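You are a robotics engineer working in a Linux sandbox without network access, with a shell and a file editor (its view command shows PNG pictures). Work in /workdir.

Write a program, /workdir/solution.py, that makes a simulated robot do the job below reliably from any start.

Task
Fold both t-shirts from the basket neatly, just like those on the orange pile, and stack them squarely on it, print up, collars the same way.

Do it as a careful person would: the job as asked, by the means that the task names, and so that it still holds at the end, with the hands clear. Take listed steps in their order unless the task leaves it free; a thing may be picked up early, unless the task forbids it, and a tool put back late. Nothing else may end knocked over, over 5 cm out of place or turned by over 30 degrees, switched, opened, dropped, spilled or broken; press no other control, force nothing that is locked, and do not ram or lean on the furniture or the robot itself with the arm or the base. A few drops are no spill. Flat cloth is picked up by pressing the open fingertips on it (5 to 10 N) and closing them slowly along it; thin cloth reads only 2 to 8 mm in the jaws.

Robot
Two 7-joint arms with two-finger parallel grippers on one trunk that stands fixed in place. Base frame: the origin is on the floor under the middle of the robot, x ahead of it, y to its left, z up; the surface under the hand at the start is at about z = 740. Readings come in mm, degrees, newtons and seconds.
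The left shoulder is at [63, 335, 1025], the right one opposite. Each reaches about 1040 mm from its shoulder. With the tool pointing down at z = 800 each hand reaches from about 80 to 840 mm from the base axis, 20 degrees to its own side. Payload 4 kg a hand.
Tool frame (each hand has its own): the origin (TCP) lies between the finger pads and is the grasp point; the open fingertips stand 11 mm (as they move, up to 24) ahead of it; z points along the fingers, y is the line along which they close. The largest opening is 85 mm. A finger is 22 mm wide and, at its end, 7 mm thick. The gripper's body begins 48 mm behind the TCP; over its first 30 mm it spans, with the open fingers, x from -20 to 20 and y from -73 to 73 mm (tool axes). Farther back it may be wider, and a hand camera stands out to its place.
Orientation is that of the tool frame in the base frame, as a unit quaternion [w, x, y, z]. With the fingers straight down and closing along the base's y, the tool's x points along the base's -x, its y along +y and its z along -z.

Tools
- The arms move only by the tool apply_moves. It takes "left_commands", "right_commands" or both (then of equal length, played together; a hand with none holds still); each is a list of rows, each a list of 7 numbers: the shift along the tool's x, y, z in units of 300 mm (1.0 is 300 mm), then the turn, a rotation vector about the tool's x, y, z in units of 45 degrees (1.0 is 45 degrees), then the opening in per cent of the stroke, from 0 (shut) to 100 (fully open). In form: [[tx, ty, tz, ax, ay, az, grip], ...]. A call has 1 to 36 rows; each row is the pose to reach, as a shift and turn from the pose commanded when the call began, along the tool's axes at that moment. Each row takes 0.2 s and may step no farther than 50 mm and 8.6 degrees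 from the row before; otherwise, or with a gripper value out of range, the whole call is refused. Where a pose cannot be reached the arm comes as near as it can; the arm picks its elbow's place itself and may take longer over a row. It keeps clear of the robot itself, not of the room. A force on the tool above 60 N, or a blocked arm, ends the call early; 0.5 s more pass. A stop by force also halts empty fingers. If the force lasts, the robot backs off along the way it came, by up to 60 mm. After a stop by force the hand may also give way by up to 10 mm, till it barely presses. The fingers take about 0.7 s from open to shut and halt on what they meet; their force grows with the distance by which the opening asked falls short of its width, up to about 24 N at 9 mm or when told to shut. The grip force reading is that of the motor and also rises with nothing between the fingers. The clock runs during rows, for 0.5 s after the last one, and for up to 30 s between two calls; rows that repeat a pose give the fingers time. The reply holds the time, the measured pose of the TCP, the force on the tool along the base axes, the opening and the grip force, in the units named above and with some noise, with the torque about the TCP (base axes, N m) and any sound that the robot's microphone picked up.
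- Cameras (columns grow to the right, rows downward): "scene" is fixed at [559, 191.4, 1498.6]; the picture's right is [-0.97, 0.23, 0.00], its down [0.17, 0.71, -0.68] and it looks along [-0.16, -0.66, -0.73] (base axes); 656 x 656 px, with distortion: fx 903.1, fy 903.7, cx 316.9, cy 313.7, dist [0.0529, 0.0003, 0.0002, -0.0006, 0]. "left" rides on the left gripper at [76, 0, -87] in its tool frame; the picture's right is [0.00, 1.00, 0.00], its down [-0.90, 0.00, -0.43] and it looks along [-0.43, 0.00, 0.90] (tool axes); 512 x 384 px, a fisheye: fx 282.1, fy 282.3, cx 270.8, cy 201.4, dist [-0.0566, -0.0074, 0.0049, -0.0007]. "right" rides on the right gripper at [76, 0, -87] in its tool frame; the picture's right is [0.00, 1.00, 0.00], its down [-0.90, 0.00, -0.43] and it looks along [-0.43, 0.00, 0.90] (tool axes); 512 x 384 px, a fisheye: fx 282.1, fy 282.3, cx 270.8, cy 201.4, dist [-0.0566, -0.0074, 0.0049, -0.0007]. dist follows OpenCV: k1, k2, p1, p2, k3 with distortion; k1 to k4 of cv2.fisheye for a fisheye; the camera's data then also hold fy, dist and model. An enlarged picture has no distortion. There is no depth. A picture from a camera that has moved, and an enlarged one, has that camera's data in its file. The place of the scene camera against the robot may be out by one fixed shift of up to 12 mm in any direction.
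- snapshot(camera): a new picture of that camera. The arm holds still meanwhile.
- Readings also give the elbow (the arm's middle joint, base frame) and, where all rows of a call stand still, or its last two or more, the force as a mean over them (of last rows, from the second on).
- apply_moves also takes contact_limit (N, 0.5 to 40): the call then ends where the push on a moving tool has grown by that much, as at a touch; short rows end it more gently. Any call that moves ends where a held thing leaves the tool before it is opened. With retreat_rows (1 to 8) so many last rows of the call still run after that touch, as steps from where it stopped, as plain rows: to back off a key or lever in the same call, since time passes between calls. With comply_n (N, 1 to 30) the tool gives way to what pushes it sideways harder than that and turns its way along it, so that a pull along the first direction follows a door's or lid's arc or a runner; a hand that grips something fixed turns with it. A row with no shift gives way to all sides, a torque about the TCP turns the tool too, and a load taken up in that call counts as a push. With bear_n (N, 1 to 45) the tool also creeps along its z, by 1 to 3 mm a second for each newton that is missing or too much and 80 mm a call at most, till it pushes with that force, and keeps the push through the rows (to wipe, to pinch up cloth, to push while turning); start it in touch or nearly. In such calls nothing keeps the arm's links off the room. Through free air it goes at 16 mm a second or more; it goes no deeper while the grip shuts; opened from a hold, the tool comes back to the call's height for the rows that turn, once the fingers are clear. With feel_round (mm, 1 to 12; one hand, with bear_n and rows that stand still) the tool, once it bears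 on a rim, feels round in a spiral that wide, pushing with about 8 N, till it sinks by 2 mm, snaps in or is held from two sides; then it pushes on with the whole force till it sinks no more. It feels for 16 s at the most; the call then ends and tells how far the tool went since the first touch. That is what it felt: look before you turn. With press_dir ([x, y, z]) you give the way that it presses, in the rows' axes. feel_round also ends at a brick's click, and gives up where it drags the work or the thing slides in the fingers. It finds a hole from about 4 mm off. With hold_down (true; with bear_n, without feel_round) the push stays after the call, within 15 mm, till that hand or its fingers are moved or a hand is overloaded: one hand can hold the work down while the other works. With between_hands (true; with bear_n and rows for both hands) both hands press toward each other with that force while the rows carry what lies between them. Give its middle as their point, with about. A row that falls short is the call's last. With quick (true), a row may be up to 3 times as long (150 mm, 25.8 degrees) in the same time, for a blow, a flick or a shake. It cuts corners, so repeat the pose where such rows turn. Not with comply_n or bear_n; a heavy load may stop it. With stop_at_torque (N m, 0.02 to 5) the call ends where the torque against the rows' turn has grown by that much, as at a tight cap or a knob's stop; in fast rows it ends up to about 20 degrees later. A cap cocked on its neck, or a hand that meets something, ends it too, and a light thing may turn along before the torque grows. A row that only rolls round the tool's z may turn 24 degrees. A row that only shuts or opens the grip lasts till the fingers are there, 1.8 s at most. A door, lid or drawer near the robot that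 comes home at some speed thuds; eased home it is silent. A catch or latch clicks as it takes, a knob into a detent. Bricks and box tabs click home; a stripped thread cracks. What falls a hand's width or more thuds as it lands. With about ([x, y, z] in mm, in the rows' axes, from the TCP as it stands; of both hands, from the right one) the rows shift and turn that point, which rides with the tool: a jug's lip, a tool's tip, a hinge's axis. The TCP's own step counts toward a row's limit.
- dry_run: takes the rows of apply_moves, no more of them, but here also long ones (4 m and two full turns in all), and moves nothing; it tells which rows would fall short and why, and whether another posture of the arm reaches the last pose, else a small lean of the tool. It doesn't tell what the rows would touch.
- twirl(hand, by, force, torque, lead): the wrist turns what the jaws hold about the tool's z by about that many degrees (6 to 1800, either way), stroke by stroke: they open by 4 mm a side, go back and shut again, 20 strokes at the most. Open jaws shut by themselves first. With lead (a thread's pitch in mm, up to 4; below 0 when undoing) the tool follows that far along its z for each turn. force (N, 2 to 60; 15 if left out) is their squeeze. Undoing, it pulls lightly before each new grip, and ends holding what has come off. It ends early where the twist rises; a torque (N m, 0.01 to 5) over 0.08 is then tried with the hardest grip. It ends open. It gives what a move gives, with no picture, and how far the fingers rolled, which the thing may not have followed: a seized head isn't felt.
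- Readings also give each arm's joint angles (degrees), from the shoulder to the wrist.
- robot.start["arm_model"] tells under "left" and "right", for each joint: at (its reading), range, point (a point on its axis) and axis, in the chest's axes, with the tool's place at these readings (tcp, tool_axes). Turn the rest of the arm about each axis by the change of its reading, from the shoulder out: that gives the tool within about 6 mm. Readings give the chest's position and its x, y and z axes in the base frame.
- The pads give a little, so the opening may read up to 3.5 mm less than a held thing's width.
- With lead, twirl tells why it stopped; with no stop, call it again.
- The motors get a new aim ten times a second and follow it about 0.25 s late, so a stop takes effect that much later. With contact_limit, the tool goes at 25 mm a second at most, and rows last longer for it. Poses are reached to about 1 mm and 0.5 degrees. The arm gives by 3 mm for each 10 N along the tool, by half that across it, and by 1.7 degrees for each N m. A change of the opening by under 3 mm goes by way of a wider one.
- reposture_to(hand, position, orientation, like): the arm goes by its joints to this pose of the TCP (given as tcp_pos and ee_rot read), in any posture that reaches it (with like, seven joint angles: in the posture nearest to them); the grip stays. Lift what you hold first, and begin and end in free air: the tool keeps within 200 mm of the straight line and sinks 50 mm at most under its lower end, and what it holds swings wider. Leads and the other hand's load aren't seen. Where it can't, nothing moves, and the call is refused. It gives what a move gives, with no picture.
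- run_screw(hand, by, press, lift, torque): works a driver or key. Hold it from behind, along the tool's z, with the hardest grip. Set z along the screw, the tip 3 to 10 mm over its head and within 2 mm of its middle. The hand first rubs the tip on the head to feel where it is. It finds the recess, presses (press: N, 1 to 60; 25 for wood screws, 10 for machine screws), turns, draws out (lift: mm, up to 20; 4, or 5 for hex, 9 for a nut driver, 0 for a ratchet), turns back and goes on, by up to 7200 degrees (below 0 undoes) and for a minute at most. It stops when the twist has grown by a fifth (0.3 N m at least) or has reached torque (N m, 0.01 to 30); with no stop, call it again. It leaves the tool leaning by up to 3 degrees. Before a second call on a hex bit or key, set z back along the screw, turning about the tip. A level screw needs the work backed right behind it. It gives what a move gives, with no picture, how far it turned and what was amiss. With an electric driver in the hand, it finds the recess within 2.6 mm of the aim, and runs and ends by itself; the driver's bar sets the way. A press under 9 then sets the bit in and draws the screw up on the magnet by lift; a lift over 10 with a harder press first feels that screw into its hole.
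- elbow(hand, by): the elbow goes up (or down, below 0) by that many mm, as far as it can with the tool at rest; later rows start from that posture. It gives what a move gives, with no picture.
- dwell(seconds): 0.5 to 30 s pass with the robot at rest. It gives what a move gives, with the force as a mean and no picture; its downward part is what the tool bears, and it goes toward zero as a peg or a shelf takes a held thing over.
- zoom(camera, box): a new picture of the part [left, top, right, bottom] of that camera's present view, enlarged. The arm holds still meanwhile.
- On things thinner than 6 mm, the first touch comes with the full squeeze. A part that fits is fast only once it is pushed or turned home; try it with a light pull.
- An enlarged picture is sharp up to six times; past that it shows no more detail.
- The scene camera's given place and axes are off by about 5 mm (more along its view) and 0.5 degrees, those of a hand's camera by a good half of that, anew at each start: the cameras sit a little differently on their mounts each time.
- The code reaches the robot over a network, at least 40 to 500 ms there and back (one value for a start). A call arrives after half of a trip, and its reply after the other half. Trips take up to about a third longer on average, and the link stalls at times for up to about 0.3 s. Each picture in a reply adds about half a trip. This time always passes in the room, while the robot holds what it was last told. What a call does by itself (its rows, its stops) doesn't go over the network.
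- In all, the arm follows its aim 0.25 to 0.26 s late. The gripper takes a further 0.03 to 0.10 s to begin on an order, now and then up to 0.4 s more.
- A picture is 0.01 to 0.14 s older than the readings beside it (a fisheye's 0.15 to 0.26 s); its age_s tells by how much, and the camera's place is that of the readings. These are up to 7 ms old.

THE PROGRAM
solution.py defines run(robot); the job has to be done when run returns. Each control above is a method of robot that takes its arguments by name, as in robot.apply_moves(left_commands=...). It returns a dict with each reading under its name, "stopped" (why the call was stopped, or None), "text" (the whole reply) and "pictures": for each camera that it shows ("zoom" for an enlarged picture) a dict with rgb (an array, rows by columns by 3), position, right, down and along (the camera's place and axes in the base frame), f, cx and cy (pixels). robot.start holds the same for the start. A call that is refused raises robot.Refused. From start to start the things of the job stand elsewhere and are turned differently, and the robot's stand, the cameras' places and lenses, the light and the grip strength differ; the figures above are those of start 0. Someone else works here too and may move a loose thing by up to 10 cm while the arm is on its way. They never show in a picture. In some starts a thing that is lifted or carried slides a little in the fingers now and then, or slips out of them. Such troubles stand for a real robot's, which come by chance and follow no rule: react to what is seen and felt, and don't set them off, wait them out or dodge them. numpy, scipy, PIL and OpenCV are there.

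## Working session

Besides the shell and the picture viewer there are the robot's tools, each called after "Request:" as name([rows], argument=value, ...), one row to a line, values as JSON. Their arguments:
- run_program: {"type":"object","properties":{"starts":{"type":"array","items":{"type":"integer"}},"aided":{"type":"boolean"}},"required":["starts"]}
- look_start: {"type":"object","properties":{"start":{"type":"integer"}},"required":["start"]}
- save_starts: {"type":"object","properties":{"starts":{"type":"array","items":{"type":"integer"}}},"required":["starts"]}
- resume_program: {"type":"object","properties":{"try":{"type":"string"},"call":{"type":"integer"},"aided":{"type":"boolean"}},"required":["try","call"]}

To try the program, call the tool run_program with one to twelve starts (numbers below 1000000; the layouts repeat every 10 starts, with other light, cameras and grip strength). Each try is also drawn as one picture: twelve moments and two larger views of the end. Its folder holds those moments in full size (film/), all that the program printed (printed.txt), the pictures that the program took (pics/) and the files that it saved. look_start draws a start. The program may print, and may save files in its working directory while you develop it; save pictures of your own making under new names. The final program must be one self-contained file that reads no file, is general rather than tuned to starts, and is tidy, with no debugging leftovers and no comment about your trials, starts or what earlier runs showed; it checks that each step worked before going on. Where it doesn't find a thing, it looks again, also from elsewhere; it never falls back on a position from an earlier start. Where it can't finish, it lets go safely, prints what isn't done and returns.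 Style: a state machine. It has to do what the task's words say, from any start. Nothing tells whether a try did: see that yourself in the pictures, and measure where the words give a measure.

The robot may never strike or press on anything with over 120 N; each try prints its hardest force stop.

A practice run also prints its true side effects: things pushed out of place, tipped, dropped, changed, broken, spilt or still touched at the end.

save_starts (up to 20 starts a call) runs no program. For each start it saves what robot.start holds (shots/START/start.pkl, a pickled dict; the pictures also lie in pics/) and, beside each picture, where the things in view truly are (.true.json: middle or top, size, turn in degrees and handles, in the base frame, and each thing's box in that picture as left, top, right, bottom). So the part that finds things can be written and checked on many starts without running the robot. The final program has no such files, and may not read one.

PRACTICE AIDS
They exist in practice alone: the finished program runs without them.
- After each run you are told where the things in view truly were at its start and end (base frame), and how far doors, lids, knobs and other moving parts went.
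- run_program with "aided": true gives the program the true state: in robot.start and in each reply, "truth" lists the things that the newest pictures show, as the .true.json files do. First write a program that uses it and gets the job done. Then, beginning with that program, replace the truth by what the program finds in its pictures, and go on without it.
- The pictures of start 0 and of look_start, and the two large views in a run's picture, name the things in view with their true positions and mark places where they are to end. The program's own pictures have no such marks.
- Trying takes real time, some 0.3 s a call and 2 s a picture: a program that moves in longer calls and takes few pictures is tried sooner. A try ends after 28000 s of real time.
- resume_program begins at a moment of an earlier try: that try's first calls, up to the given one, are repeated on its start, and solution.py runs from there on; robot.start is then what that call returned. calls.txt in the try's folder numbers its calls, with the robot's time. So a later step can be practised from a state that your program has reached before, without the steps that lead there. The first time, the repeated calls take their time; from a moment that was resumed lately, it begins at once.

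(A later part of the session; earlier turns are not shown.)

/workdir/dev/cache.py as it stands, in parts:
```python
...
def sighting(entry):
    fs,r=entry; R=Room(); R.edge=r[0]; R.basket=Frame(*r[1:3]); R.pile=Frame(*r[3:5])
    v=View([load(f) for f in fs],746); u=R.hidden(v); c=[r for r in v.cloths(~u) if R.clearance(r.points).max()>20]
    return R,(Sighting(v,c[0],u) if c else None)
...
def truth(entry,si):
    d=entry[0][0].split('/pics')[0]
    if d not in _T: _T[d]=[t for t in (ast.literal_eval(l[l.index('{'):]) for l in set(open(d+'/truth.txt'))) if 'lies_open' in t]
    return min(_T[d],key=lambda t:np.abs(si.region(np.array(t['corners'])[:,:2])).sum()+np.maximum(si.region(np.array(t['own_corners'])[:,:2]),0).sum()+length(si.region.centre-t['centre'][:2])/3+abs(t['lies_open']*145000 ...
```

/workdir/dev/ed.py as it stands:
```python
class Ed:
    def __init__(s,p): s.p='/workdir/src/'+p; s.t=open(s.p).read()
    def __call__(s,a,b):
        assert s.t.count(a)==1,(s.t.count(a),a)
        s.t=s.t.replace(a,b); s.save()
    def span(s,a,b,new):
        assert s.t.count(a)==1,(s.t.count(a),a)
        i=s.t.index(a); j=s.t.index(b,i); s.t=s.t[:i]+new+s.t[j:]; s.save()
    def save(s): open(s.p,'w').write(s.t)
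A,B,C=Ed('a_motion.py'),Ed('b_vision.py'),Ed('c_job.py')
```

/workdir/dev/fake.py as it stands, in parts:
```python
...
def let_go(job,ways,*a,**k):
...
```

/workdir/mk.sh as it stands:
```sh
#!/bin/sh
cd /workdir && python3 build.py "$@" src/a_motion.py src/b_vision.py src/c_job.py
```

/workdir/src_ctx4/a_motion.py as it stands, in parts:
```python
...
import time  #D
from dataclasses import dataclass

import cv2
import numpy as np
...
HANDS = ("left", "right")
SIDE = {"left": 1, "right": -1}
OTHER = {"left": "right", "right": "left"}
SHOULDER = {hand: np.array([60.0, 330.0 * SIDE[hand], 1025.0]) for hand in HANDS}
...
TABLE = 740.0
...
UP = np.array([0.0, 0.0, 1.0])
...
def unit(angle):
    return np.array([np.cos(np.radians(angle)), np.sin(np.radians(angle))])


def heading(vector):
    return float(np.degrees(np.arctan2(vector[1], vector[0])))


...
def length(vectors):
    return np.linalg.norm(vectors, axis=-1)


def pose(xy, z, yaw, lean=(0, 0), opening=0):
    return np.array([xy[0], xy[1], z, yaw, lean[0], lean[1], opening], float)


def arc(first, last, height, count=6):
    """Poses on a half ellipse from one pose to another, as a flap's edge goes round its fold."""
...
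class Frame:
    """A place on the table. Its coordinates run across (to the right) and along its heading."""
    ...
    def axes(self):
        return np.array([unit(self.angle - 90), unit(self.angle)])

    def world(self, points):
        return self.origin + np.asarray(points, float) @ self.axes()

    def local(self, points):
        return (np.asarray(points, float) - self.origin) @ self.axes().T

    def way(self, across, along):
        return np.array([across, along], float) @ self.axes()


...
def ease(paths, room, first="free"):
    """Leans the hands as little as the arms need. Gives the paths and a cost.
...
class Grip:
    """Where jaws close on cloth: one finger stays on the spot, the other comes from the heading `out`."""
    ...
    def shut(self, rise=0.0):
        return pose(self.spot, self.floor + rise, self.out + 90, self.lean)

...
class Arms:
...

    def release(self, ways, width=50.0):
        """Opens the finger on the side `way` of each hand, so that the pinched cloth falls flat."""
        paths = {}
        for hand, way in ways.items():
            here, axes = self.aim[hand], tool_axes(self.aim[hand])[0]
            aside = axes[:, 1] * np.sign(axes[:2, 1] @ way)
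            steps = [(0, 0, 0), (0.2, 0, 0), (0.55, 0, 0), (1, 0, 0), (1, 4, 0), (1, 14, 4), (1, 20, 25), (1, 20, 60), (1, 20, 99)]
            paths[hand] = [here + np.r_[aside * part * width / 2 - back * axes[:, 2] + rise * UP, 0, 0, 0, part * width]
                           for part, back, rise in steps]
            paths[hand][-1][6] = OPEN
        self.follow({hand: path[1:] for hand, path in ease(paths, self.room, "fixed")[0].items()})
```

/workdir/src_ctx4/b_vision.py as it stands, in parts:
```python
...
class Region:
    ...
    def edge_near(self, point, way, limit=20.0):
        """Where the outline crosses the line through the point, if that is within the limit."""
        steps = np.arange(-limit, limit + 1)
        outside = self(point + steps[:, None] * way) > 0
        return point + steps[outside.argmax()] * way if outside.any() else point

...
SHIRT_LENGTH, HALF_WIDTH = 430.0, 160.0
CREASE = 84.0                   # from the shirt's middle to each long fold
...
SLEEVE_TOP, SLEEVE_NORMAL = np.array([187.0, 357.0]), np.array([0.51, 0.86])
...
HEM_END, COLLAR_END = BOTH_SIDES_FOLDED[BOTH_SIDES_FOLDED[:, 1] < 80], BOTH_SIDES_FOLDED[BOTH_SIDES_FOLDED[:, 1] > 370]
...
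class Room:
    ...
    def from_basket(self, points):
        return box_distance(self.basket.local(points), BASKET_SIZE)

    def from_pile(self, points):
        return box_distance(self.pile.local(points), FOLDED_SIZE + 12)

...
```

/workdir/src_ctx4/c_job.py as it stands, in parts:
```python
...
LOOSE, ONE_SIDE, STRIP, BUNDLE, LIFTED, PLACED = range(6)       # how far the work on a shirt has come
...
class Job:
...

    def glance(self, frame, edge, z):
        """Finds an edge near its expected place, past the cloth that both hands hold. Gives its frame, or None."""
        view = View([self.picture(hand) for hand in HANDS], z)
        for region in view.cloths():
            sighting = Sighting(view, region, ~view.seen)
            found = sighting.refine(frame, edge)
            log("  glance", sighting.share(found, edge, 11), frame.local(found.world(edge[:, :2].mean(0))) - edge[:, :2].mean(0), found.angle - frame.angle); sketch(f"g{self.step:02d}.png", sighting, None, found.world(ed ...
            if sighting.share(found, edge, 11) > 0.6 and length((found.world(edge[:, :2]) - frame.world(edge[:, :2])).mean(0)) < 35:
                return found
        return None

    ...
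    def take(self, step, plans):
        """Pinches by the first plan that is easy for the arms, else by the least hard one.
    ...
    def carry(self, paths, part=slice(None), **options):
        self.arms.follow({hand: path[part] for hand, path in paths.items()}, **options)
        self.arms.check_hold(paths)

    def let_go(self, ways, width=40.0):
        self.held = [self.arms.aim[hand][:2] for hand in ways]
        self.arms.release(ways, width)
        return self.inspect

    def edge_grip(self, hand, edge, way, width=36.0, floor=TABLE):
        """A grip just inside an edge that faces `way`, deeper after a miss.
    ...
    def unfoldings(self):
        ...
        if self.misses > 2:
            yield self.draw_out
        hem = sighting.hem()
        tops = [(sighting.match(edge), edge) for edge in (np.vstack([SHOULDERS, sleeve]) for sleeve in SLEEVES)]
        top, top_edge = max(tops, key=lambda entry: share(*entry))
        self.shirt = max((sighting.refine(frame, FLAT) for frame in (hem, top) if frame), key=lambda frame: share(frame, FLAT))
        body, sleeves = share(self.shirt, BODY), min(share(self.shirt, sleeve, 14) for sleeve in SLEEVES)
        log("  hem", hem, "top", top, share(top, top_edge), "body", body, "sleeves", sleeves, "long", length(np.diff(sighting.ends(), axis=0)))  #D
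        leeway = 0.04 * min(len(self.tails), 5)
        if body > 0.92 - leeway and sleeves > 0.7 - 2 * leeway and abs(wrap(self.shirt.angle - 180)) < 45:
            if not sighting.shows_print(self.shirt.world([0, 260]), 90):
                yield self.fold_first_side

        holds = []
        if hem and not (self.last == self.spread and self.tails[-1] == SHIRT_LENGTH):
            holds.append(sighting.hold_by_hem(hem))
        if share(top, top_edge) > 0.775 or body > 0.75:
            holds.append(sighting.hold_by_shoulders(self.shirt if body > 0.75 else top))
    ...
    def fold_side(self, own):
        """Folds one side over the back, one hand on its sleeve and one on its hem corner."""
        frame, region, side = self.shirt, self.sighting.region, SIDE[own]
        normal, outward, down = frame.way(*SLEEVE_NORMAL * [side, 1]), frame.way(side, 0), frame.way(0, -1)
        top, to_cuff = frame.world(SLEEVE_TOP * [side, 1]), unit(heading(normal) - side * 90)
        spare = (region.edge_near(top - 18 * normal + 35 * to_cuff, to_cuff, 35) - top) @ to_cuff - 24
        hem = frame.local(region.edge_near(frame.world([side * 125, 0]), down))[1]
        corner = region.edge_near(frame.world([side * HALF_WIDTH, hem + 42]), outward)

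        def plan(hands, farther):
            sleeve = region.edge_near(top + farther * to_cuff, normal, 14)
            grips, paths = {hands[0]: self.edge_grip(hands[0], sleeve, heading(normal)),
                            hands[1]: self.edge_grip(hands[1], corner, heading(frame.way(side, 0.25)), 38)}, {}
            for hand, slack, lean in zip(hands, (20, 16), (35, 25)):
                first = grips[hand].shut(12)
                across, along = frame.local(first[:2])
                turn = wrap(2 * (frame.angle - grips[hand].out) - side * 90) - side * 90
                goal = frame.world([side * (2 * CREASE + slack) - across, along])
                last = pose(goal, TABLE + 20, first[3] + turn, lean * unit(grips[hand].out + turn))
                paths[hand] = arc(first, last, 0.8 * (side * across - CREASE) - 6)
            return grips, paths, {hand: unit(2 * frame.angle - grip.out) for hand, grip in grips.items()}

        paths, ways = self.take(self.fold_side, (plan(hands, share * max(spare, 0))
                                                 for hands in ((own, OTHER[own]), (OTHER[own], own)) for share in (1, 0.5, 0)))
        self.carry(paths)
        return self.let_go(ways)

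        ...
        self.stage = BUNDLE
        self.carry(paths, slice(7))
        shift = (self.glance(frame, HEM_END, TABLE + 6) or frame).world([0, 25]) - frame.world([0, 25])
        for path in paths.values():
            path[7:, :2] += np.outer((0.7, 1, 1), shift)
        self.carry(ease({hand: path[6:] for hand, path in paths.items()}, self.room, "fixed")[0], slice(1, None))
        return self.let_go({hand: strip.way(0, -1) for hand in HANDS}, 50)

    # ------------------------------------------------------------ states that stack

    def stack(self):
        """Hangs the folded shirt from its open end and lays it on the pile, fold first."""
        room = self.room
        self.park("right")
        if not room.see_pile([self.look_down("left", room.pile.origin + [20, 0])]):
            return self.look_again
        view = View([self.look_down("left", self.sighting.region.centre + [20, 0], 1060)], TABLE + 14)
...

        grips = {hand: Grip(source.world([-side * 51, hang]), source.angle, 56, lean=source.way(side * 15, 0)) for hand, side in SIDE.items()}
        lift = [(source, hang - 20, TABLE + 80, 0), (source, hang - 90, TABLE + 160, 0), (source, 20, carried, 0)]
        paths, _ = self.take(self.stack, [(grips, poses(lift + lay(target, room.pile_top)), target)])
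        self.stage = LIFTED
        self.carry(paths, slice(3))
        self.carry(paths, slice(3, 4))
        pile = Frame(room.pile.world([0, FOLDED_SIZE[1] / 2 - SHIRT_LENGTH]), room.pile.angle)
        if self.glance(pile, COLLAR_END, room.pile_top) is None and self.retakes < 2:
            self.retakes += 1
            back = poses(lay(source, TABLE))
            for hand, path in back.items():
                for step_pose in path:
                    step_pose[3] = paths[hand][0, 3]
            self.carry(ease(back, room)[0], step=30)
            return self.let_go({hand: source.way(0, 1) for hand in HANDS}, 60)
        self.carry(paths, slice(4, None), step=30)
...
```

```bash
cd /workdir && diff -r src src_ctx4 && ls runs | tail -8 && cat dev/t7.py && cat dev/fake.py | head -80
```

```text
018_start9
019_start5
020_start20
020_start21
020_start22
020_start23
020_start27
020_start29
"""t7.py part nparts runs..: what the planner does with each cached sighting"""
import sys; sys.path[:0]=['/workdir/dev']
from cache import *
os.chdir('/tmp'); k,n=int(sys.argv[1]),int(sys.argv[2]); os.makedirs('/tmp/t7',exist_ok=True)
class Got(Exception): pass
class Stub:
    def travel(s,g): pass
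    def pinch(s,g,p): raise Got(g,p)
for i,e in enumerate(entries(*sys.argv[3:])):
    if i%n!=k: continue
    R,si=sighting(e)
    if not si: continue
    old=S.Arms; S.Arms=lambda *a:Stub(); J=Job(None); S.Arms=old
    J.room=R; J.sighting=si; J.step=J.seen_at=0; S.TRACE[:]=['']; L=[]; S.log=lambda *a:L.append(a); names=[]; g={}
    for st in J.unfoldings():
        names.append(st.__name__[:4]+('SH'[J.hold.tail>0]+'^'*int(J.hold.print_up) if st in (J.spread,J.turn_aside) else ''))
        if st==J.draw_out: break
        try: st()
        except OutOfReach: pass
        except Got as x: g,p=x.args; break
    hard=[a[1] for a in L if a[0]=='  plan']
    im=sketch(None,si)
    for h,gr in g.items():
        px=lambda q:tuple(int(v) for v in ((q-MAP_CORNER)/CELL)[::-1]-[70,30]); cv2.line(im,px(gr.spot),px(gr.spot+gr.width*unit(gr.out)),(255,0,0) if h=='left' else (0,255,0),4)
    im=im[15:435,100:500].copy(); cv2.putText(im,' '.join(names[-2:]),(2,412),0,1.2,(0,255,255),2); cv2.putText(im,'%d %s %s'%(i,hard[-1:] ,[int(length(q[0,4:6])) for q in p.values()] if g else ''),(2,30),0,1.1,(255,255,255),2)
    cv2.imwrite(f'/tmp/t7/{i:03d}.png',cv2.resize(im,(160,168),interpolation=cv2.INTER_AREA))
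import sys,os,json,glob,time; sys.path[:0]=['/workdir','/workdir/dev']
import solution as S; from solution import *
LAY=[(460,-475,386,256,24),(605,-424,521,285,22),(618,-322,520,342,21),(519,-426,423,188,-3),(561,-373,490,315,2),(456,-479,407,216,20),(517,-425,457,284,15),(462,-368,354,250,6),(612,-424,517,270,11),(614,-323,555,379,16)]
import pickle; MODEL=pickle.load(open('/workdir/shots/5/start.pkl','rb'))['arm_model']
class Fake:
    class Refused(Exception): pass
    def __init__(s,n,flip):
        bx,by,px,py,ph=LAY[n]; s.B=Frame(np.array([bx,by],float),0); s.P=Frame(np.array([px,py],float),ph); s.edge=bx-274
        s.p={'left':np.array([376.,-11,1031]),'right':np.array([402.,-400,1047])}; s.R={h:np.diag([-1.,1,-1]) for h in HANDS}; s.o={h:85 for h in HANDS}
        s.t=0; s.inb=[120,-120]; s.shape=None; s.logo=None; s.top=782; s.flip=flip; s.start=s.rep(arm_model=MODEL); s.start['chest position']=[0,0,1025]
    def rep(s,**k):
        r=dict(time_s=s.t,stopped=None,text='',**k)
        for h in HANDS:
            x,y,z,w=Rotation.from_matrix(s.R[h]).as_quat()
            r.update({h+'_tcp_pos':s.p[h].tolist(),h+'_ee_rot':[w,x,y,z],h+'_opening':max(s.o[h],3),h+'_ft_force':[0,0,0]})
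            a=Arms.__new__(Arms); a.reply=r; b,_,q=arm_shape(h,a.measured(h,0,0)); r[h+'_joint angles']=q[0]; r[h+'_elbow']=b[0,16]
        return r
    def apply_moves(s,**k):
        for h in HANDS:
            c=k.get(h+'_commands')
            if c is None: continue
            c=np.array(c); assert len(c)<=36
            d=length(np.diff(np.vstack([np.zeros(3),c[:,:3]*300]),axis=0)).max(); r=Rotation.from_rotvec(np.vstack([np.zeros(3),c[:,3:6]*45]),degrees=True)
            a=np.degrees((r[:-1].inv()*r[1:]).magnitude().max()); q=3 if k.get('quick') else 1; assert d<=50*q and a<=8.6*q,(d,a)
            s.p[h]=s.p[h]+s.R[h]@c[-1,:3]*300; s.R[h]=s.R[h]@r[-1].as_matrix(); s.o[h]=c[-1,6]*.85; n=len(c)
        s.t+=.2*n+.8; return s.rep()
    def reposture_to(s,hand,position,orientation,like):
        w,x,y,z=orientation; s.p[hand]=np.array(position); s.R[hand]=Rotation.from_quat([x,y,z,w]).as_matrix(); s.t+=3; return s.rep()
    def zoom(s,camera,box): return s.rep(pictures={'zoom':s.snapshot(camera)['pictures'][camera]})
    def elbow(s,hand,by): return s.rep()
    def dwell(s,seconds): return s.rep()
    def snapshot(s,camera):
        if camera=='scene': return s.rep(pictures={camera:None})
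        R=s.R[camera]; pic=dict(position=s.p[camera]+R@[76,0,-87],right=R[:,1],down=R@[-.903,0,-.43],along=R@[-.43,0,.903],f=282,fy=282,cx=270,cy=201,dist=[0,0,0,0],model='fisheye')
        v,u=np.indices((384,512)); x,y=(u-270)/282,(v-201)/282; th=np.hypot(x,y)+1e-9
        ray=(np.sin(th)/th*x)[...,None]*pic['right']+(np.sin(th)/th*y)[...,None]*pic['down']+np.cos(th)[...,None]*pic['along']
        at=lambda z:(pic['position']+ray*((z-pic['position'][2])/np.minimum(ray[...,2],-1e-3))[...,None])[...,:2]
        im=np.zeros((384,512,3),'u1')+np.array([130,140,145],'u1'); T=at(740); O=(190,100,40)
        im[(T[...,0]<s.edge+14)&(T[...,0]>s.edge)]=(170,150,110)
        for a in s.inb:
            q=s.B.local(at(750)); im[(length(q-[0,a])<85)|(box_distance(q-[-np.sign(a)*55,a*.55],(45,60))<0)]=O
        if s.shape: im[s.shape(at(746))<0]=O
        if s.logo is not None: im[length(at(746)-s.logo)<45]=(220,220,230)
        im[np.abs(box_distance(s.B.local(at(790)),(274,494)))<3]=230
        im[box_distance(s.P.local(at(s.top)),(180,212))<0]=O; im[length(s.P.local(at(s.top))-[0,-33])<45]=(220,220,230)
        pic['rgb']=im; return s.rep(pictures={camera:pic})
import types
OLD=types.ModuleType('old'); sys.modules['old']=OLD; exec(open('/workdir/src_ctx2/a_motion.py').read()+open('/workdir/src_ctx2/b_vision.py').read(),OLD.__dict__); Lie=OLD.Lie
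orig=S.Job.let_go
def let_go(job,ways,*a,**k):
    f=job.robot; A={h:job.arms.aim[h][:2].copy() for h in ways}; n=job.last.__name__; f.logo=None
    if n in('fetch','draw_out'):
        if n=='fetch': f.inb.remove(min(f.inb,key=lambda a:length(f.B.world([0,a])-job.held[0])))
        (h,p),=A.items(); F=Frame(p,heading(-ways[h])); Rg=OLD.Region.mirrored([(10,-20),(60,100),(90,330),(8,490)]); f.shape=lambda q:Rg(F.local(q))
        if n=='fetch' and len(f.inb)==1 and not os.environ.get('T'):
            F=Frame(F.origin,F.angle+90); F=Frame(F.world([205,-320]),F.angle); f.shape=Lie(F,-90,-240).distance; f.logo=F.world([0,288]) if f.flip<2 else None
    elif n=='stretch':
        d=heading(A['right']-A['left']); F=Frame(0,d+51); F.origin=A['left']-20*unit(d)-F.way(-160,0); L=Lie(F,-51,-100.7); f.shape=L.distance
        if os.environ.get('T'): F=Frame((A['left']+A['right'])/2,d-90); F=Frame(F.world([0,-310]),F.angle); f.shape=Lie(F,90,330).distance
        if f.flip: f.logo=F.world([0,288])
    elif n=='turn_aside':
        F=Frame((A['left']+A['right'])/2,heading(A['left']-A['right'])+(90 if job.hold.tail==0 else -90)); F=Frame(F.world([0,-job.hold.along]),F.angle)
        f.shape=(Lie(F,-90,-100) if job.hold.tail==0 else Lie(F,90,270)).distance; f.logo=F.world([0,288 if job.hold.tail==0 else 215]) if job.hold.print_up else None
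    elif n.startswith('spread'):
        F=Frame((A['left']+A['right'])/2,heading(A['left']-A['right'])+90); f.F=Frame(F.world([0,-job.hold.along]),F.angle); f.shape=Lie(f.F).distance; f.k=0
        if f.flip==2: f.logo=f.F.world([0,288]); f.flip=0
    elif n=='fold_side':
        f.k+=1; f.shape=Lie(f.F,0,84).distance if f.k==1 else lambda q:box_distance(f.F.local(q)-[0,215],(170,430))
    elif n=='fold_in_half':
        F=Frame((A['left']+A['right'])/2,f.F.angle); f.shape=lambda q:box_distance(F.local(q)-[0,70],(178,215)); f.logo=F.world([0,103])
    else: f.shape=None; f.top+=21
    return orig(job,ways,*a,**k)
S.Job.let_go=let_go
if __name__=='__main__':
  for a in sys.argv[1:]:
    n,flip=int(a[0]),int(a[1]); d=f'/tmp/fake{a}'; os.system(f'rm -rf {d}; mkdir {d}'); os.chdir(d); S.TRACE.clear(); S.LIMIT=1e9; S.T0=time.time(); S.SHIRTS=int(a[2]) if len(a)>2 else 1; S.MOST_STEPS=24*S.SHIRTS
    print(a,end=' '); S.run(Fake(n,flip))
```

```bash
cd /workdir && tail -4 runs/020_start27/truth.txt | cut -c1-700
```

```text
None {'name': 'orange t-shirt', 'centre': [362.0, 250.0, 794.0], 'corners': [[253.0, 319.0, 804.0], [278.0, 162.0, 803.0], [485.0, 196.0, 789.0], [456.0, 343.0, 805.0]], 'top_z': 814.0, 'own_corners': [[448.0, 294.0, 792.0], [435.0, 240.0, 787.0], [381.0, 184.0, 791.0], [354.0, 245.0, 792.0]], 'lies_open': 0.26, 'neck': [468.0, 281.0, 778.0]}
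None {'name': 'shirt basket', 'centre': [462.0, -368.0, 765.0], 'size': [280.0, 500.0, 50.0], 'yaw': -90.0, 'tilt': 0, 'foot_top_z': [740.0, 790.0]}
None {'name': 'folded orange t-shirt', 'centre': [354.0, 250.0, 771.0], 'size': [189.0, 229.0, 21.0], 'yaw': -84.0, 'tilt': 0, 'foot_top_z': [761.0, 782.0]}
None {'name': 'folded orange t-shirt', 'centre': [366.0, 259.0, 750.0], 'size': [189.0, 229.0, 21.0], 'yaw': -87.0, 'tilt': 0, 'foot_top_z': [738.0, 762.0]}
```

```bash
cd /workdir && cat > dev/tr.py <<'E'
#!/usr/bin/env python3
"""tr.py rundirs..: true bundles (on the table and on the pile) in the pile's frame"""
import sys,ast,numpy as np,cv2
for d in sys.argv[1:]:
    T=[ast.literal_eval(l[l.index('{'):]) for l in open(d+'/truth.txt')]
    P=max((t for t in T[::-1] if t['name'].startswith('folded')),key=lambda t:t['centre'][2]); a=np.radians(P['yaw']+90)
    A=np.array([[np.sin(a),-np.cos(a)],[np.cos(a),np.sin(a)]]); loc=lambda p:np.c_[(np.atleast_2d(p)[:,:2]-P['centre'][:2])@A.T,np.atleast_2d(p)[:,2]].round().astype(int)
    seen=[]
    for t in T[::-1]:
        if 'lies_open' not in t or t['lies_open']>.32 or t['centre'][1]<-200 or t['top_z']>900: continue
        if any(np.linalg.norm(np.subtract(t['centre'],s['centre']))<8 for s in seen): continue
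        seen.append(t)
    for t in seen[::-1]:
        c=loc(t['corners']); r=cv2.minAreaRect(c[:,:2].astype('f4')); on=t['centre'][2]>780
        print(d[5:],'PILE ' if on else 'table','open',t['lies_open'],'box',*sorted(int(v) for v in r[1]),'z',int(t['centre'][2]),'top',int(t['top_z']),*(['turn',round((r[2]+45)%90-45),'mid',loc(t['centre'])[0,:2].tolist(),'neck',loc(t['neck'])[0].tolist(),'hem',loc(t['own_corners'])[:2].tolist(),'tips',loc(t['own_corners'])[2:,:2].tolist()] if on else []))
E
python3 dev/tr.py runs/020_start2*
```

```text
020_start20 table open 0.27 box 174 218 z 777 top 891
020_start20 table open 0.29 box 178 241 z 771 top 882
020_start20 table open 0.25 box 170 201 z 755 top 789
020_start20 PILE  open 0.26 box 173 202 z 819 top 846 turn 8 mid [14, 8] neck [2, 118, 811] hem [[-59, 104, 818], [43, 128, 795]] tips [[12, -34], [67, -8]]
020_start20 PILE  open 0.26 box 175 216 z 794 top 814 turn -2 mid [-1, -2] neck [19, 112, 782] hem [[-33, 79, 788], [27, 84, 797]] tips [[34, -32], [-6, -8]]
020_start21 table open 0.28 box 174 228 z 777 top 886
020_start21 table open 0.26 box 182 203 z 754 top 791
020_start21 table open 0.29 box 172 234 z 771 top 882
020_start21 table open 0.25 box 175 199 z 754 top 783
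020_start21 PILE  open 0.25 box 173 201 z 817 top 853 turn 0 mid [-4, -6] neck [8, 96, 828] hem [[-40, 94, 817], [41, 94, 825]] tips [[-23, -27], [28, 18]]
020_start21 PILE  open 0.28 box 191 209 z 793 top 817 turn 2 mid [3, -4] neck [-12, 98, 794] hem [[-28, 78, 793], [52, 86, 800]] tips [[-1, -8], [26, 28]]
020_start22 table open 0.31 box 165 258 z 772 top 885
020_start22 table open 0.26 box 164 212 z 756 top 793
020_start22 table open 0.28 box 160 237 z 775 top 881
020_start22 table open 0.24 box 161 197 z 756 top 797
020_start22 PILE  open 0.22 box 153 199 z 827 top 875 turn -3 mid [-26, -12] neck [18, 89, 802] hem [[-16, 77, 803], [-67, -22, 798]] tips [[-36, -27], [-27, -10]]
020_start22 table open 0.32 box 147 293 z 757 top 786
020_start22 PILE  open 0.27 box 171 201 z 795 top 829 turn -5 mid [-3, -15] neck [30, 82, 797] hem [[-36, 83, 797], [46, 92, 793]] tips [[-13, -92], [9, -5]]
020_start23 table open 0.27 box 162 240 z 775 top 883
020_start23 table open 0.23 box 158 200 z 756 top 797
020_start23 PILE  open 0.24 box 163 194 z 804 top 879 turn 15 mid [17, -14] neck [18, 97, 783] hem [[108, -2, 752], [47, 47, 784]] tips [[41, -49], [-66, 4]]
020_start23 table open 0.29 box 148 291 z 759 top 794
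020_start23 table open 0.29 box 174 236 z 776 top 892
020_start23 table open 0.27 box 182 199 z 754 top 779
020_start23 PILE  open 0.26 box 183 200 z 796 top 820 turn -3 mid [-17, -6] neck [-1, 94, 783] hem [[-39, 86, 790], [26, 81, 796]] tips [[7, -7], [14, 4]]
020_start27 table open 0.27 box 173 219 z 780 top 891
020_start27 table open 0.24 box 171 193 z 755 top 798
020_start27 table open 0.3 box 177 225 z 774 top 885
020_start27 table open 0.26 box 182 192 z 753 top 782
020_start27 PILE  open 0.26 box 182 197 z 820 top 847 turn 2 mid [-1, 4] neck [3, 106, 805] hem [[-33, 93, 813], [38, 98, 817]] tips [[22, 4], [-16, 3]]
020_start27 PILE  open 0.26 box 159 210 z 794 top 814 turn 4 mid [1, 8] neck [-19, 117, 778] hem [[-34, 98, 792], [18, 80, 787]] tips [[68, 20], [5, -1]]
020_start29 table open 0.25 box 176 199 z 754 top 789
020_start29 table open 0.29 box 180 237 z 774 top 880
020_start29 table open 0.25 box 184 200 z 755 top 795
020_start29 PILE  open 0.25 box 189 197 z 824 top 870 turn 4 mid [-8, -6] neck [29, 96, 808] hem [[-45, 73, 809], [29, 86, 814]] tips [[4, -11], [-35, -36]]
020_start29 PILE  open 0.26 box 165 204 z 796 top 828 turn -3 mid [-24, -16] neck [5, 94, 783] hem [[-33, 75, 786], [-99, -33, 742]] tips [[48, -8], [5, -4]]
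```

```bash
cd /workdir && PYTHONPATH=dev python3 - <<'E'
from ed import *
A('''    def release(self, ways, width=50.0):
        """Opens the finger on the side `way` of each hand, so that the pinched cloth falls flat."""
''','''    def release(self, ways, width, brush=0.0):
        """Opens the finger on the side `way` of each hand, so that the cloth falls flat; the other brushes its edge over."""
''')
A('''            steps = [(0, 0, 0), (0.2, 0, 0), (0.55, 0, 0), (1, 0, 0), (1, 4, 0), (1, 14, 4), (1, 20, 25), (1, 20, 60), (1, 20, 99)]
            paths[hand] = [here + np.r_[aside * part * width / 2 - back * axes[:, 2] + rise * UP, 0, 0, 0, part * width]
                           for part, back, rise in steps]
''','''            steps = [(0, 0, 0, 0), (0.2, 0, 0, 0), (0.55, 0, 0, 0), (1, 0, 0, 0), (1, 3, 0.5, 0), (1, 6, 1, 0),
                     (1, 20, 1, 20), (1, 20, 1, 60), (1, 20, 1, 99)]
            moves = np.array([np.r_[aside * width / 2, 0, 0, 0, width], np.r_[-axes[:, 2], 0, 0, 0, 0],
                              pose(brush * way, 0, 0), pose((0, 0), 1, 0)])
            paths[hand] = here + steps @ moves
''')
C('''    def let_go(self, ways, width=40.0):
        self.held = [self.arms.aim[hand][:2] for hand in ways]
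        self.arms.release(ways, width)
''','''    def let_go(self, ways, width=40.0, brush=0.0):
        self.held = [self.arms.aim[hand][:2] for hand in ways]
        self.arms.release(ways, width, brush)
''')
C(".mean(0)) < 35:",".mean(0)) < limit:")
C("def glance(self, frame, edge, z):","def glance(self, frame, edge, z, limit):")
C("self.glance(pile, COLLAR_END, room.pile_top) is None","self.glance(pile, COLLAR_END, room.pile_top, 35) is None")
C('''        leeway = 0.04 * min(len(self.tails), 5)
        if body > 0.92 - leeway and sleeves > 0.7 - 2 * leeway and abs''','''        leeway = 0.02 * min(len(self.tails), 8)
        if body > 0.91 - leeway and sleeves > 0.55 - 5 * leeway and abs''')
C.span('''        normal, outward, down = frame.way(*SLEEVE_NORMAL''','''            for hand, slack, lean in zip''','''        normal, outward, down = frame.way(*SLEEVE_NORMAL * [side, 1]), frame.way(side, 0), frame.way(0, -1)
        top, to_cuff = frame.world(SLEEVE_TOP * [side, 1]), unit(heading(normal) - side * 90)
        spare = max(0, (region.edge_near(top - 18 * normal + 35 * to_cuff, to_cuff, 35) - top) @ to_cuff - 24)
        sleeves = [(region.edge_near(top + share * spare * to_cuff, normal, 28), heading(normal)) for share in (1, 0.5, 0)]
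        cuff = region.edge_near(frame.world([side * 200, 298]), to_cuff, 35), heading(to_cuff)
        if abs(self.edge_grip(own, *cuff).out - cuff[1]) < 50 and self.sighting.unknown(cuff[0]) > 10:
            sleeves.insert(0, cuff)
        hem = frame.local(region.edge_near(frame.world([side * 125, 0]), down))[1]
        corner = region.edge_near(frame.world([side * HALF_WIDTH, hem + 42]), outward)

        def plan(hands, sleeve):
            grips, paths = {hands[0]: self.edge_grip(hands[0], *sleeve),
                            hands[1]: self.edge_grip(hands[1], corner, heading(frame.way(side, 0.25)))}, {}
''')
C.span('''        paths, ways = self.take(self.fold_side''','''    # ------------------------------------------------------------ states that stack''','''        paths, ways = self.take(self.fold_side, (plan(hands, sleeve) for hands in ((own, OTHER[own]), (OTHER[own], own))
                                                 for sleeve in sleeves))
        self.carry(paths)
        return self.let_go(ways, brush=22)

    def fold_in_half(self):
        """Draws the strip within easy reach and lays its collar end on its hem, which turns the print up."""
        strip, region, room, grips = self.shirt, self.sighting.region, self.room, {}
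        tips = strip.local(region.outline)[:, 1].max()
        for hand, side in SIDE.items():
            flank = region.edge_near(strip.world([side * CREASE, tips - 45]), strip.way(side, 0))
            end = region.edge_near(flank + strip.way(-side * 17, 30), strip.way(0, 1))
            bite = 30 + 8 * self.misses
            grips[hand] = Grip(end - strip.way(0, bite), strip.angle, bite + 8, lean=strip.way(-side * 15, 0))
        middle = strip.local((grips["left"].spot + grips["right"].spot) / 2) * [0, 1]

        def towed(drag, veer):
            """The cost of a drag and the frame that it ends in: the strip swings into line like a trailer."""
            angle = strip.angle + veer * (1 - np.exp(-drag / 265))
            frame = Frame(strip.world(middle) + drag * unit(strip.angle + veer) - middle[1] * unit(angle), angle)
            far = [length(frame.world([side * 165, 20]) - SHOULDER[hand][:2]) - 680 for hand, side in SIDE.items()]
            flanks = frame.world(list(itertools.product((125, -125), (20, 210, 330, 430))))
            tight = -np.minimum(room.from_basket(flanks), room.from_pile(flanks))
            return np.maximum([*far, *tight, *tight], 0).sum() / 10 + drag / 100 + abs(veer) / 15, frame

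        def landing(drawn, frame):
            return frame.world(frame.local(drawn[:2]) * [1, -1] + [0, tips - 3])

        def plan(frame):
            paths = {}
            for hand, grip in grips.items():
                inward = frame.way(-SIDE[hand] * 15, 0)
                drawn = pose(frame.world(strip.local(grip.spot) + [2 * SIDE[hand], 0]), TABLE + 30, frame.angle + 90, inward)
                last = pose(landing(drawn, frame), TABLE + 24, drawn[3], inward + frame.way(0, 30))
                paths[hand] = [grip.shut(25) + pose(strip.way(0, 6), 0, 0), drawn, *arc(drawn, last, 110, 8)]
            return grips, paths, frame

        tows = [min((towed(drag, veer) for veer in range(-24, 25, 6)), key=itemgetter(0)) for drag in range(15, 256, 30)]
        paths, frame = self.take(self.fold_in_half, (plan(frame) for _, frame in sorted(tows, key=itemgetter(0))))
        self.stage = BUNDLE
        self.carry(paths, slice(7))
        hem = (self.glance(frame, HEM_END, TABLE + 6, 70) or frame).origin
        found = Frame(hem, heading(frame.world(middle) - hem))
        for path in paths.values():
            path[7:, :2] += np.outer((0.7, 1, 1), landing(path[1], found) - path[-1, :2])
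        self.carry(ease({hand: path[6:] for hand, path in paths.items()}, room, "fixed")[0], slice(1, None))
        return self.let_go({hand: found.way(0, -1) for hand in HANDS}, 50, brush=22)

''')
A('from dataclasses import dataclass\n','from dataclasses import dataclass\nfrom operator import itemgetter\n')
import re
for E in (A,B,C):
    E.t=re.sub(r'key=lambda (\w+): \1\[0\]\)',r'key=itemgetter(0))',E.t); E.save()
E
./mk.sh && sed -i 's/F=Frame((A\[.left.\]+A\[.right.\])\/2,f.F.angle); f.shape=lambda q:box/F=Frame((A["left"]+A["right"])\/2,heading(-ways["left"])); f.shape=lambda q:box/' dev/fake.py && (OMP_NUM_THREADS=1 timeout 550 python3 dev/fake.py 01 11 21 31 41 2>&1 | tail -8 & OMP_NUM_THREADS=1 timeout 550 python3 dev/fake.py 51 61 71 81 91 2>&1 | tail -8; wait); for i in 0 1 2 3 4 5 6 7 8 9; do echo L$i; awk '/^== /{k=$3} /^  plan/&&k~/fold|stack/{print k,$0}' /tmp/fake${i}1/log.txt | sed -E "s/\{'(left|right)': \(\[[^}]*\} //; s/[][()',]//g; s/ +/ /g; s/fold_//" | cut -c1-170; done
```

```text
51 survey fetch stretch spreadS^ first second in_half stack check_pile finish t=311 real=35
61 survey fetch spreadH^ first second in_half stack check_pile finish t=265 real=27
71 survey fetch spreadH^ first second in_half stack check_pile finish t=259 real=29
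81 survey fetch spreadH^ first second in_half stack check_pile finish t=268 real=30
91 survey fetch spreadH^ first second in_half stack check_pile finish t=260 real=32
01 survey fetch spreadH^ first second in_half stack check_pile finish t=268 real=29
11 survey fetch spreadH^ first second in_half stack check_pile finish t=266 real=30
21 survey fetch spreadH^ first second in_half stack check_pile finish t=261 real=33
31 survey fetch stretch spreadS^ first second in_half stack check_pile finish t=301 real=36
41 survey fetch spreadH^ first second in_half stack check_pile finish t=265 real=30
L0
first_side plan 2.2 2.2 {left: 459. 116. 59 329. 2. -1. right: 727. 52. 104 374. 12. 5.}
first_side plan 0.0 0.0 {left: 450. 144. 204 474. 0. 0. right: 727. 52. 104 374. 13. 4.}
second_side plan 0.4 0.4 {right: 451. -285. -19 71. 0. 0. left: 731. -214. -119 -29. 26. -15.}
in_half plan 0.2 0.2 Frame714.3 -80. angle=180.00 {left: 359. -11. 180 450. 0. -15. right: 361. -148. 180 270. -0. 15.}
stack plan 0.5 0.5 Frame299.8 217.7 angle=23.94 {left: 767. -28. 0 90. 11. -32. right: 767. -130. 0 270. 7. 17.}
L1
first_side plan 0.4 0.4 {left: 436. 136. 124 394. 2. -0. right: 734. 159. 119 389. 20. 13.}
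second_side plan 0.2 0.2 {right: 556. -233. -19 251. 0. 0. left: 809. -97. -109 -19. 29. -11.}
in_half plan 0.3 0.3 Frame668.8 4.9 angle=195.00 {left: 395. 3. 195 285. 4. -17. right: 431. -131. 195 285. -6. 22.}
stack plan 0.3 0.3 Frame433.1 249.6 angle=21.98 {left: 617. 43. 15 105. 5. -20. right: 644. -55. 15 285. -5. 20.}
L2
first_side plan 1.8 1.3 {left: 435. 192. 134 404. 1. -1. right: 734. 264. 124 394. 28. 25.}
first_side plan 1.8 1.3 {left: 436. 191. 139 409. -0. -3. right: 734. 264. 124 394. 28. 25.}
first_side plan 1.8 1.3 {left: 436. 189. 139 409. -1. -3. right: 734. 264. 124 394. 28. 25.}
first_side plan 0.0 0.0 {right: 435. 192. 134 404. 1. 1. left: 734. 264. 124 394. 2. 1.}
second_side plan 0.1 0.1 {right: 590. -147. -4 266. 0. 1. left: 827. 14. -99 -9. 24. -5.}
in_half plan 0.5 0.5 Frame626.1 83.1 angle=200.03 {left: 410. 77. 200 290. 9. -25. right: 456. -52. 200 290. -6. 16.}
stack plan 0.3 0.3 Frame431.6 308. angle=21.01 {left: 572. 117. 20 110. 7. -18. right: 607. 21. 20 290. -8. 21.}
L3
first_side plan 1.0 0.3 {left: 627. 144. 49 319. 5. -5. right: 886. 39. 109 379. 36. 14.}
first_side plan 0.9 0.1 {left: 620. 157. 139 409. -0. -0. right: 886. 39. 109 379. 36. 13.}
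second_side plan 3.4 0.5 {right: 550. -257. -179 -89. 1. 1. left: 835. -226. -119 -29. 43. -28.}
second_side plan 3.3 0.3 {right: 540. -232. -159 -69. -0. 4. left: 835. -226. -119 -29. 44. -27.}
second_side plan 3.3 0.4 {right: 533. -212. -159 -69. -1. 6. left: 835. -226. -119 -29. 43. -28.}
second_side plan 0.2 0.2 {left: 550. -257. -179 -89. 1. -24. right: 832. -225. -109 -19. 13. -2.}
in_half plan 0.2 0.2 Frame699.8 -63.3 angle=176.27 {left: 508. 37. 170 440. -3. -15. right: 483. -98. 170 260. 2. 14.}
stack plan 0.3 0.3 Frame328.6 193.2 angle=-3.01 {left: 663. -10. -4 86. -1. -21. right: 657. -112. -4 266. 1. 21.}
L4
first_side plan 0.1 0.1 {left: 388. 183. 165 435. -0. -2. right: 684. 210. 119 389. 20. 12.}
second_side plan 0.5 0.5 {right: 506. -183. -19 251. 0. 0. left: 757. -47. -104 -14. 17. -5.}
in_half plan 0.3 0.3 Frame676.8 70.4 angle=194.99 {left: 345. 53. 195 285. 5. -17. right: 380. -82. 195 285. -6. 22.}
stack plan 0.3 0.3 Frame395.3 311.4 angle=2.07 {left: 626. 109. 15 105. 4. -17. right: 652. 10. 15 285. -6. 23.}
L5
first_side plan 6.6 6.6 {left: 324. 66. 139 409. 0. -0. right: 624. 99. 119 389. 2. 1.}
first_side plan 0.0 0.0 {left: 326. 63. 154 424. -0. -1. right: 624. 99. 119 389. 2. 1.}
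second_side plan 0.1 0.1 {right: 445. -296. -9 261. 0. 0. left: 700. -158. -114 -24. 18. -9.}
in_half plan 0.3 0.3 Frame674.7 -24.1 angle=195.00 {left: 285. -57. 195 285. 5. -18. right: 321. -191. 195 285. -9. 20.}
stack plan 0.3 0.3 Frame317.9 183.7 angle=19.95 {left: 654. 23. 15 105. 5. -20. right: 681. -76. 15 285. -5. 20.}
L6
first_side plan 0.0 0.0 {left: 368. 139. 149 419. -0. -0. right: 664. 145. 114 384. 12. 6.}
second_side plan 0.1 0.1 {right: 452. -230. -24 246. 0. 1. left: 715. -117. -109 -19. 17. -6.}
in_half plan 0.3 0.3 Frame704.5 17.3 angle=190.00 {left: 312. 18. 190 280. 3. -17. right: 338. -117. 190 280. -4. 23.}
stack plan 0.2 0.2 Frame365.3 259.4 angle=15.03 {left: 688. 66. 10 100. 3. -19. right: 706. -34. 10 280. -1. 22.}
L7
first_side plan 3.7 3.4 {left: 577. 214. 49 319. 1. -1. right: 837. 107. 114 384. 32. 15.}
first_side plan 0.4 0.1 {left: 570. 228. 139 409. -0. 0. right: 837. 107. 114 384. 32. 15.}
second_side plan 0.1 0.1 {right: 499. -181. -164 -74. -0. 1. left: 785. -154. -114 -24. 29. -14.}
in_half plan 0.2 0.2 Frame711.2 1.2 angle=177.15 {left: 456. 108. 170 440. -2. -14. right: 434. -28. 170 260. 3. 14.}
stack plan 0.3 0.3 Frame260.2 240. angle=6.11 {left: 674. 54. -3 87. -1. -21. right: 669. -48. -3 267. 1. 21.}
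L8
first_side plan 0.1 0.1 {left: 432. 124. 169 439. -1. -6. right: 724. 173. 124 394. 19. 14.}
second_side plan 0.4 0.4 {right: 581. -230. -24 246. 0. 0. left: 822. -76. -109 -19. 29. -11.}
in_half plan 0.4 0.4 Frame672.5 13.6 angle=199.98 {left: 401. -12. 200 290. 7. -20. right: 446. -142. 200 290. -7. 19.}
stack plan 0.3 0.3 Frame423.9 252.2 angle=10.86 {left: 618. 48. 20 110. 7. -19. right: 653. -48. 20 290. -7. 20.}
L9
first_side plan 1.2 0.2 {left: 462. 234. 134 404. -0. -0. right: 767. 248. 124 394. 33. 23.}
first_side plan 1.2 0.2 {left: 463. 232. 144 414. -0. -0. right: 767. 248. 124 394. 33. 23.}
first_side plan 1.2 0.2 {left: 463. 230. 154 424. -0. -0. right: 767. 248. 124 394. 33. 23.}
first_side plan 0.4 0.4 {right: 462. 234. 134 404. 5. 8. left: 765. 246. 114 384. 9. 2.}
second_side plan 0.1 0.1 {right: 553. -133. -19 251. 0. 1. left: 814. -16. -104 -14. 23. -6.}
in_half plan 0.2 0.2 Frame657. 91.2 angle=190.00 {left: 414. 118. 190 460. 2. -13. right: 438. -17. 190 280. -3. 15.}
stack plan 0.3 0.3 Frame463.8 352.8 angle=16.05 {left: 608. 134. 10 100. 4. -20. right: 626. 34. 10 280. -4. 21.}
```

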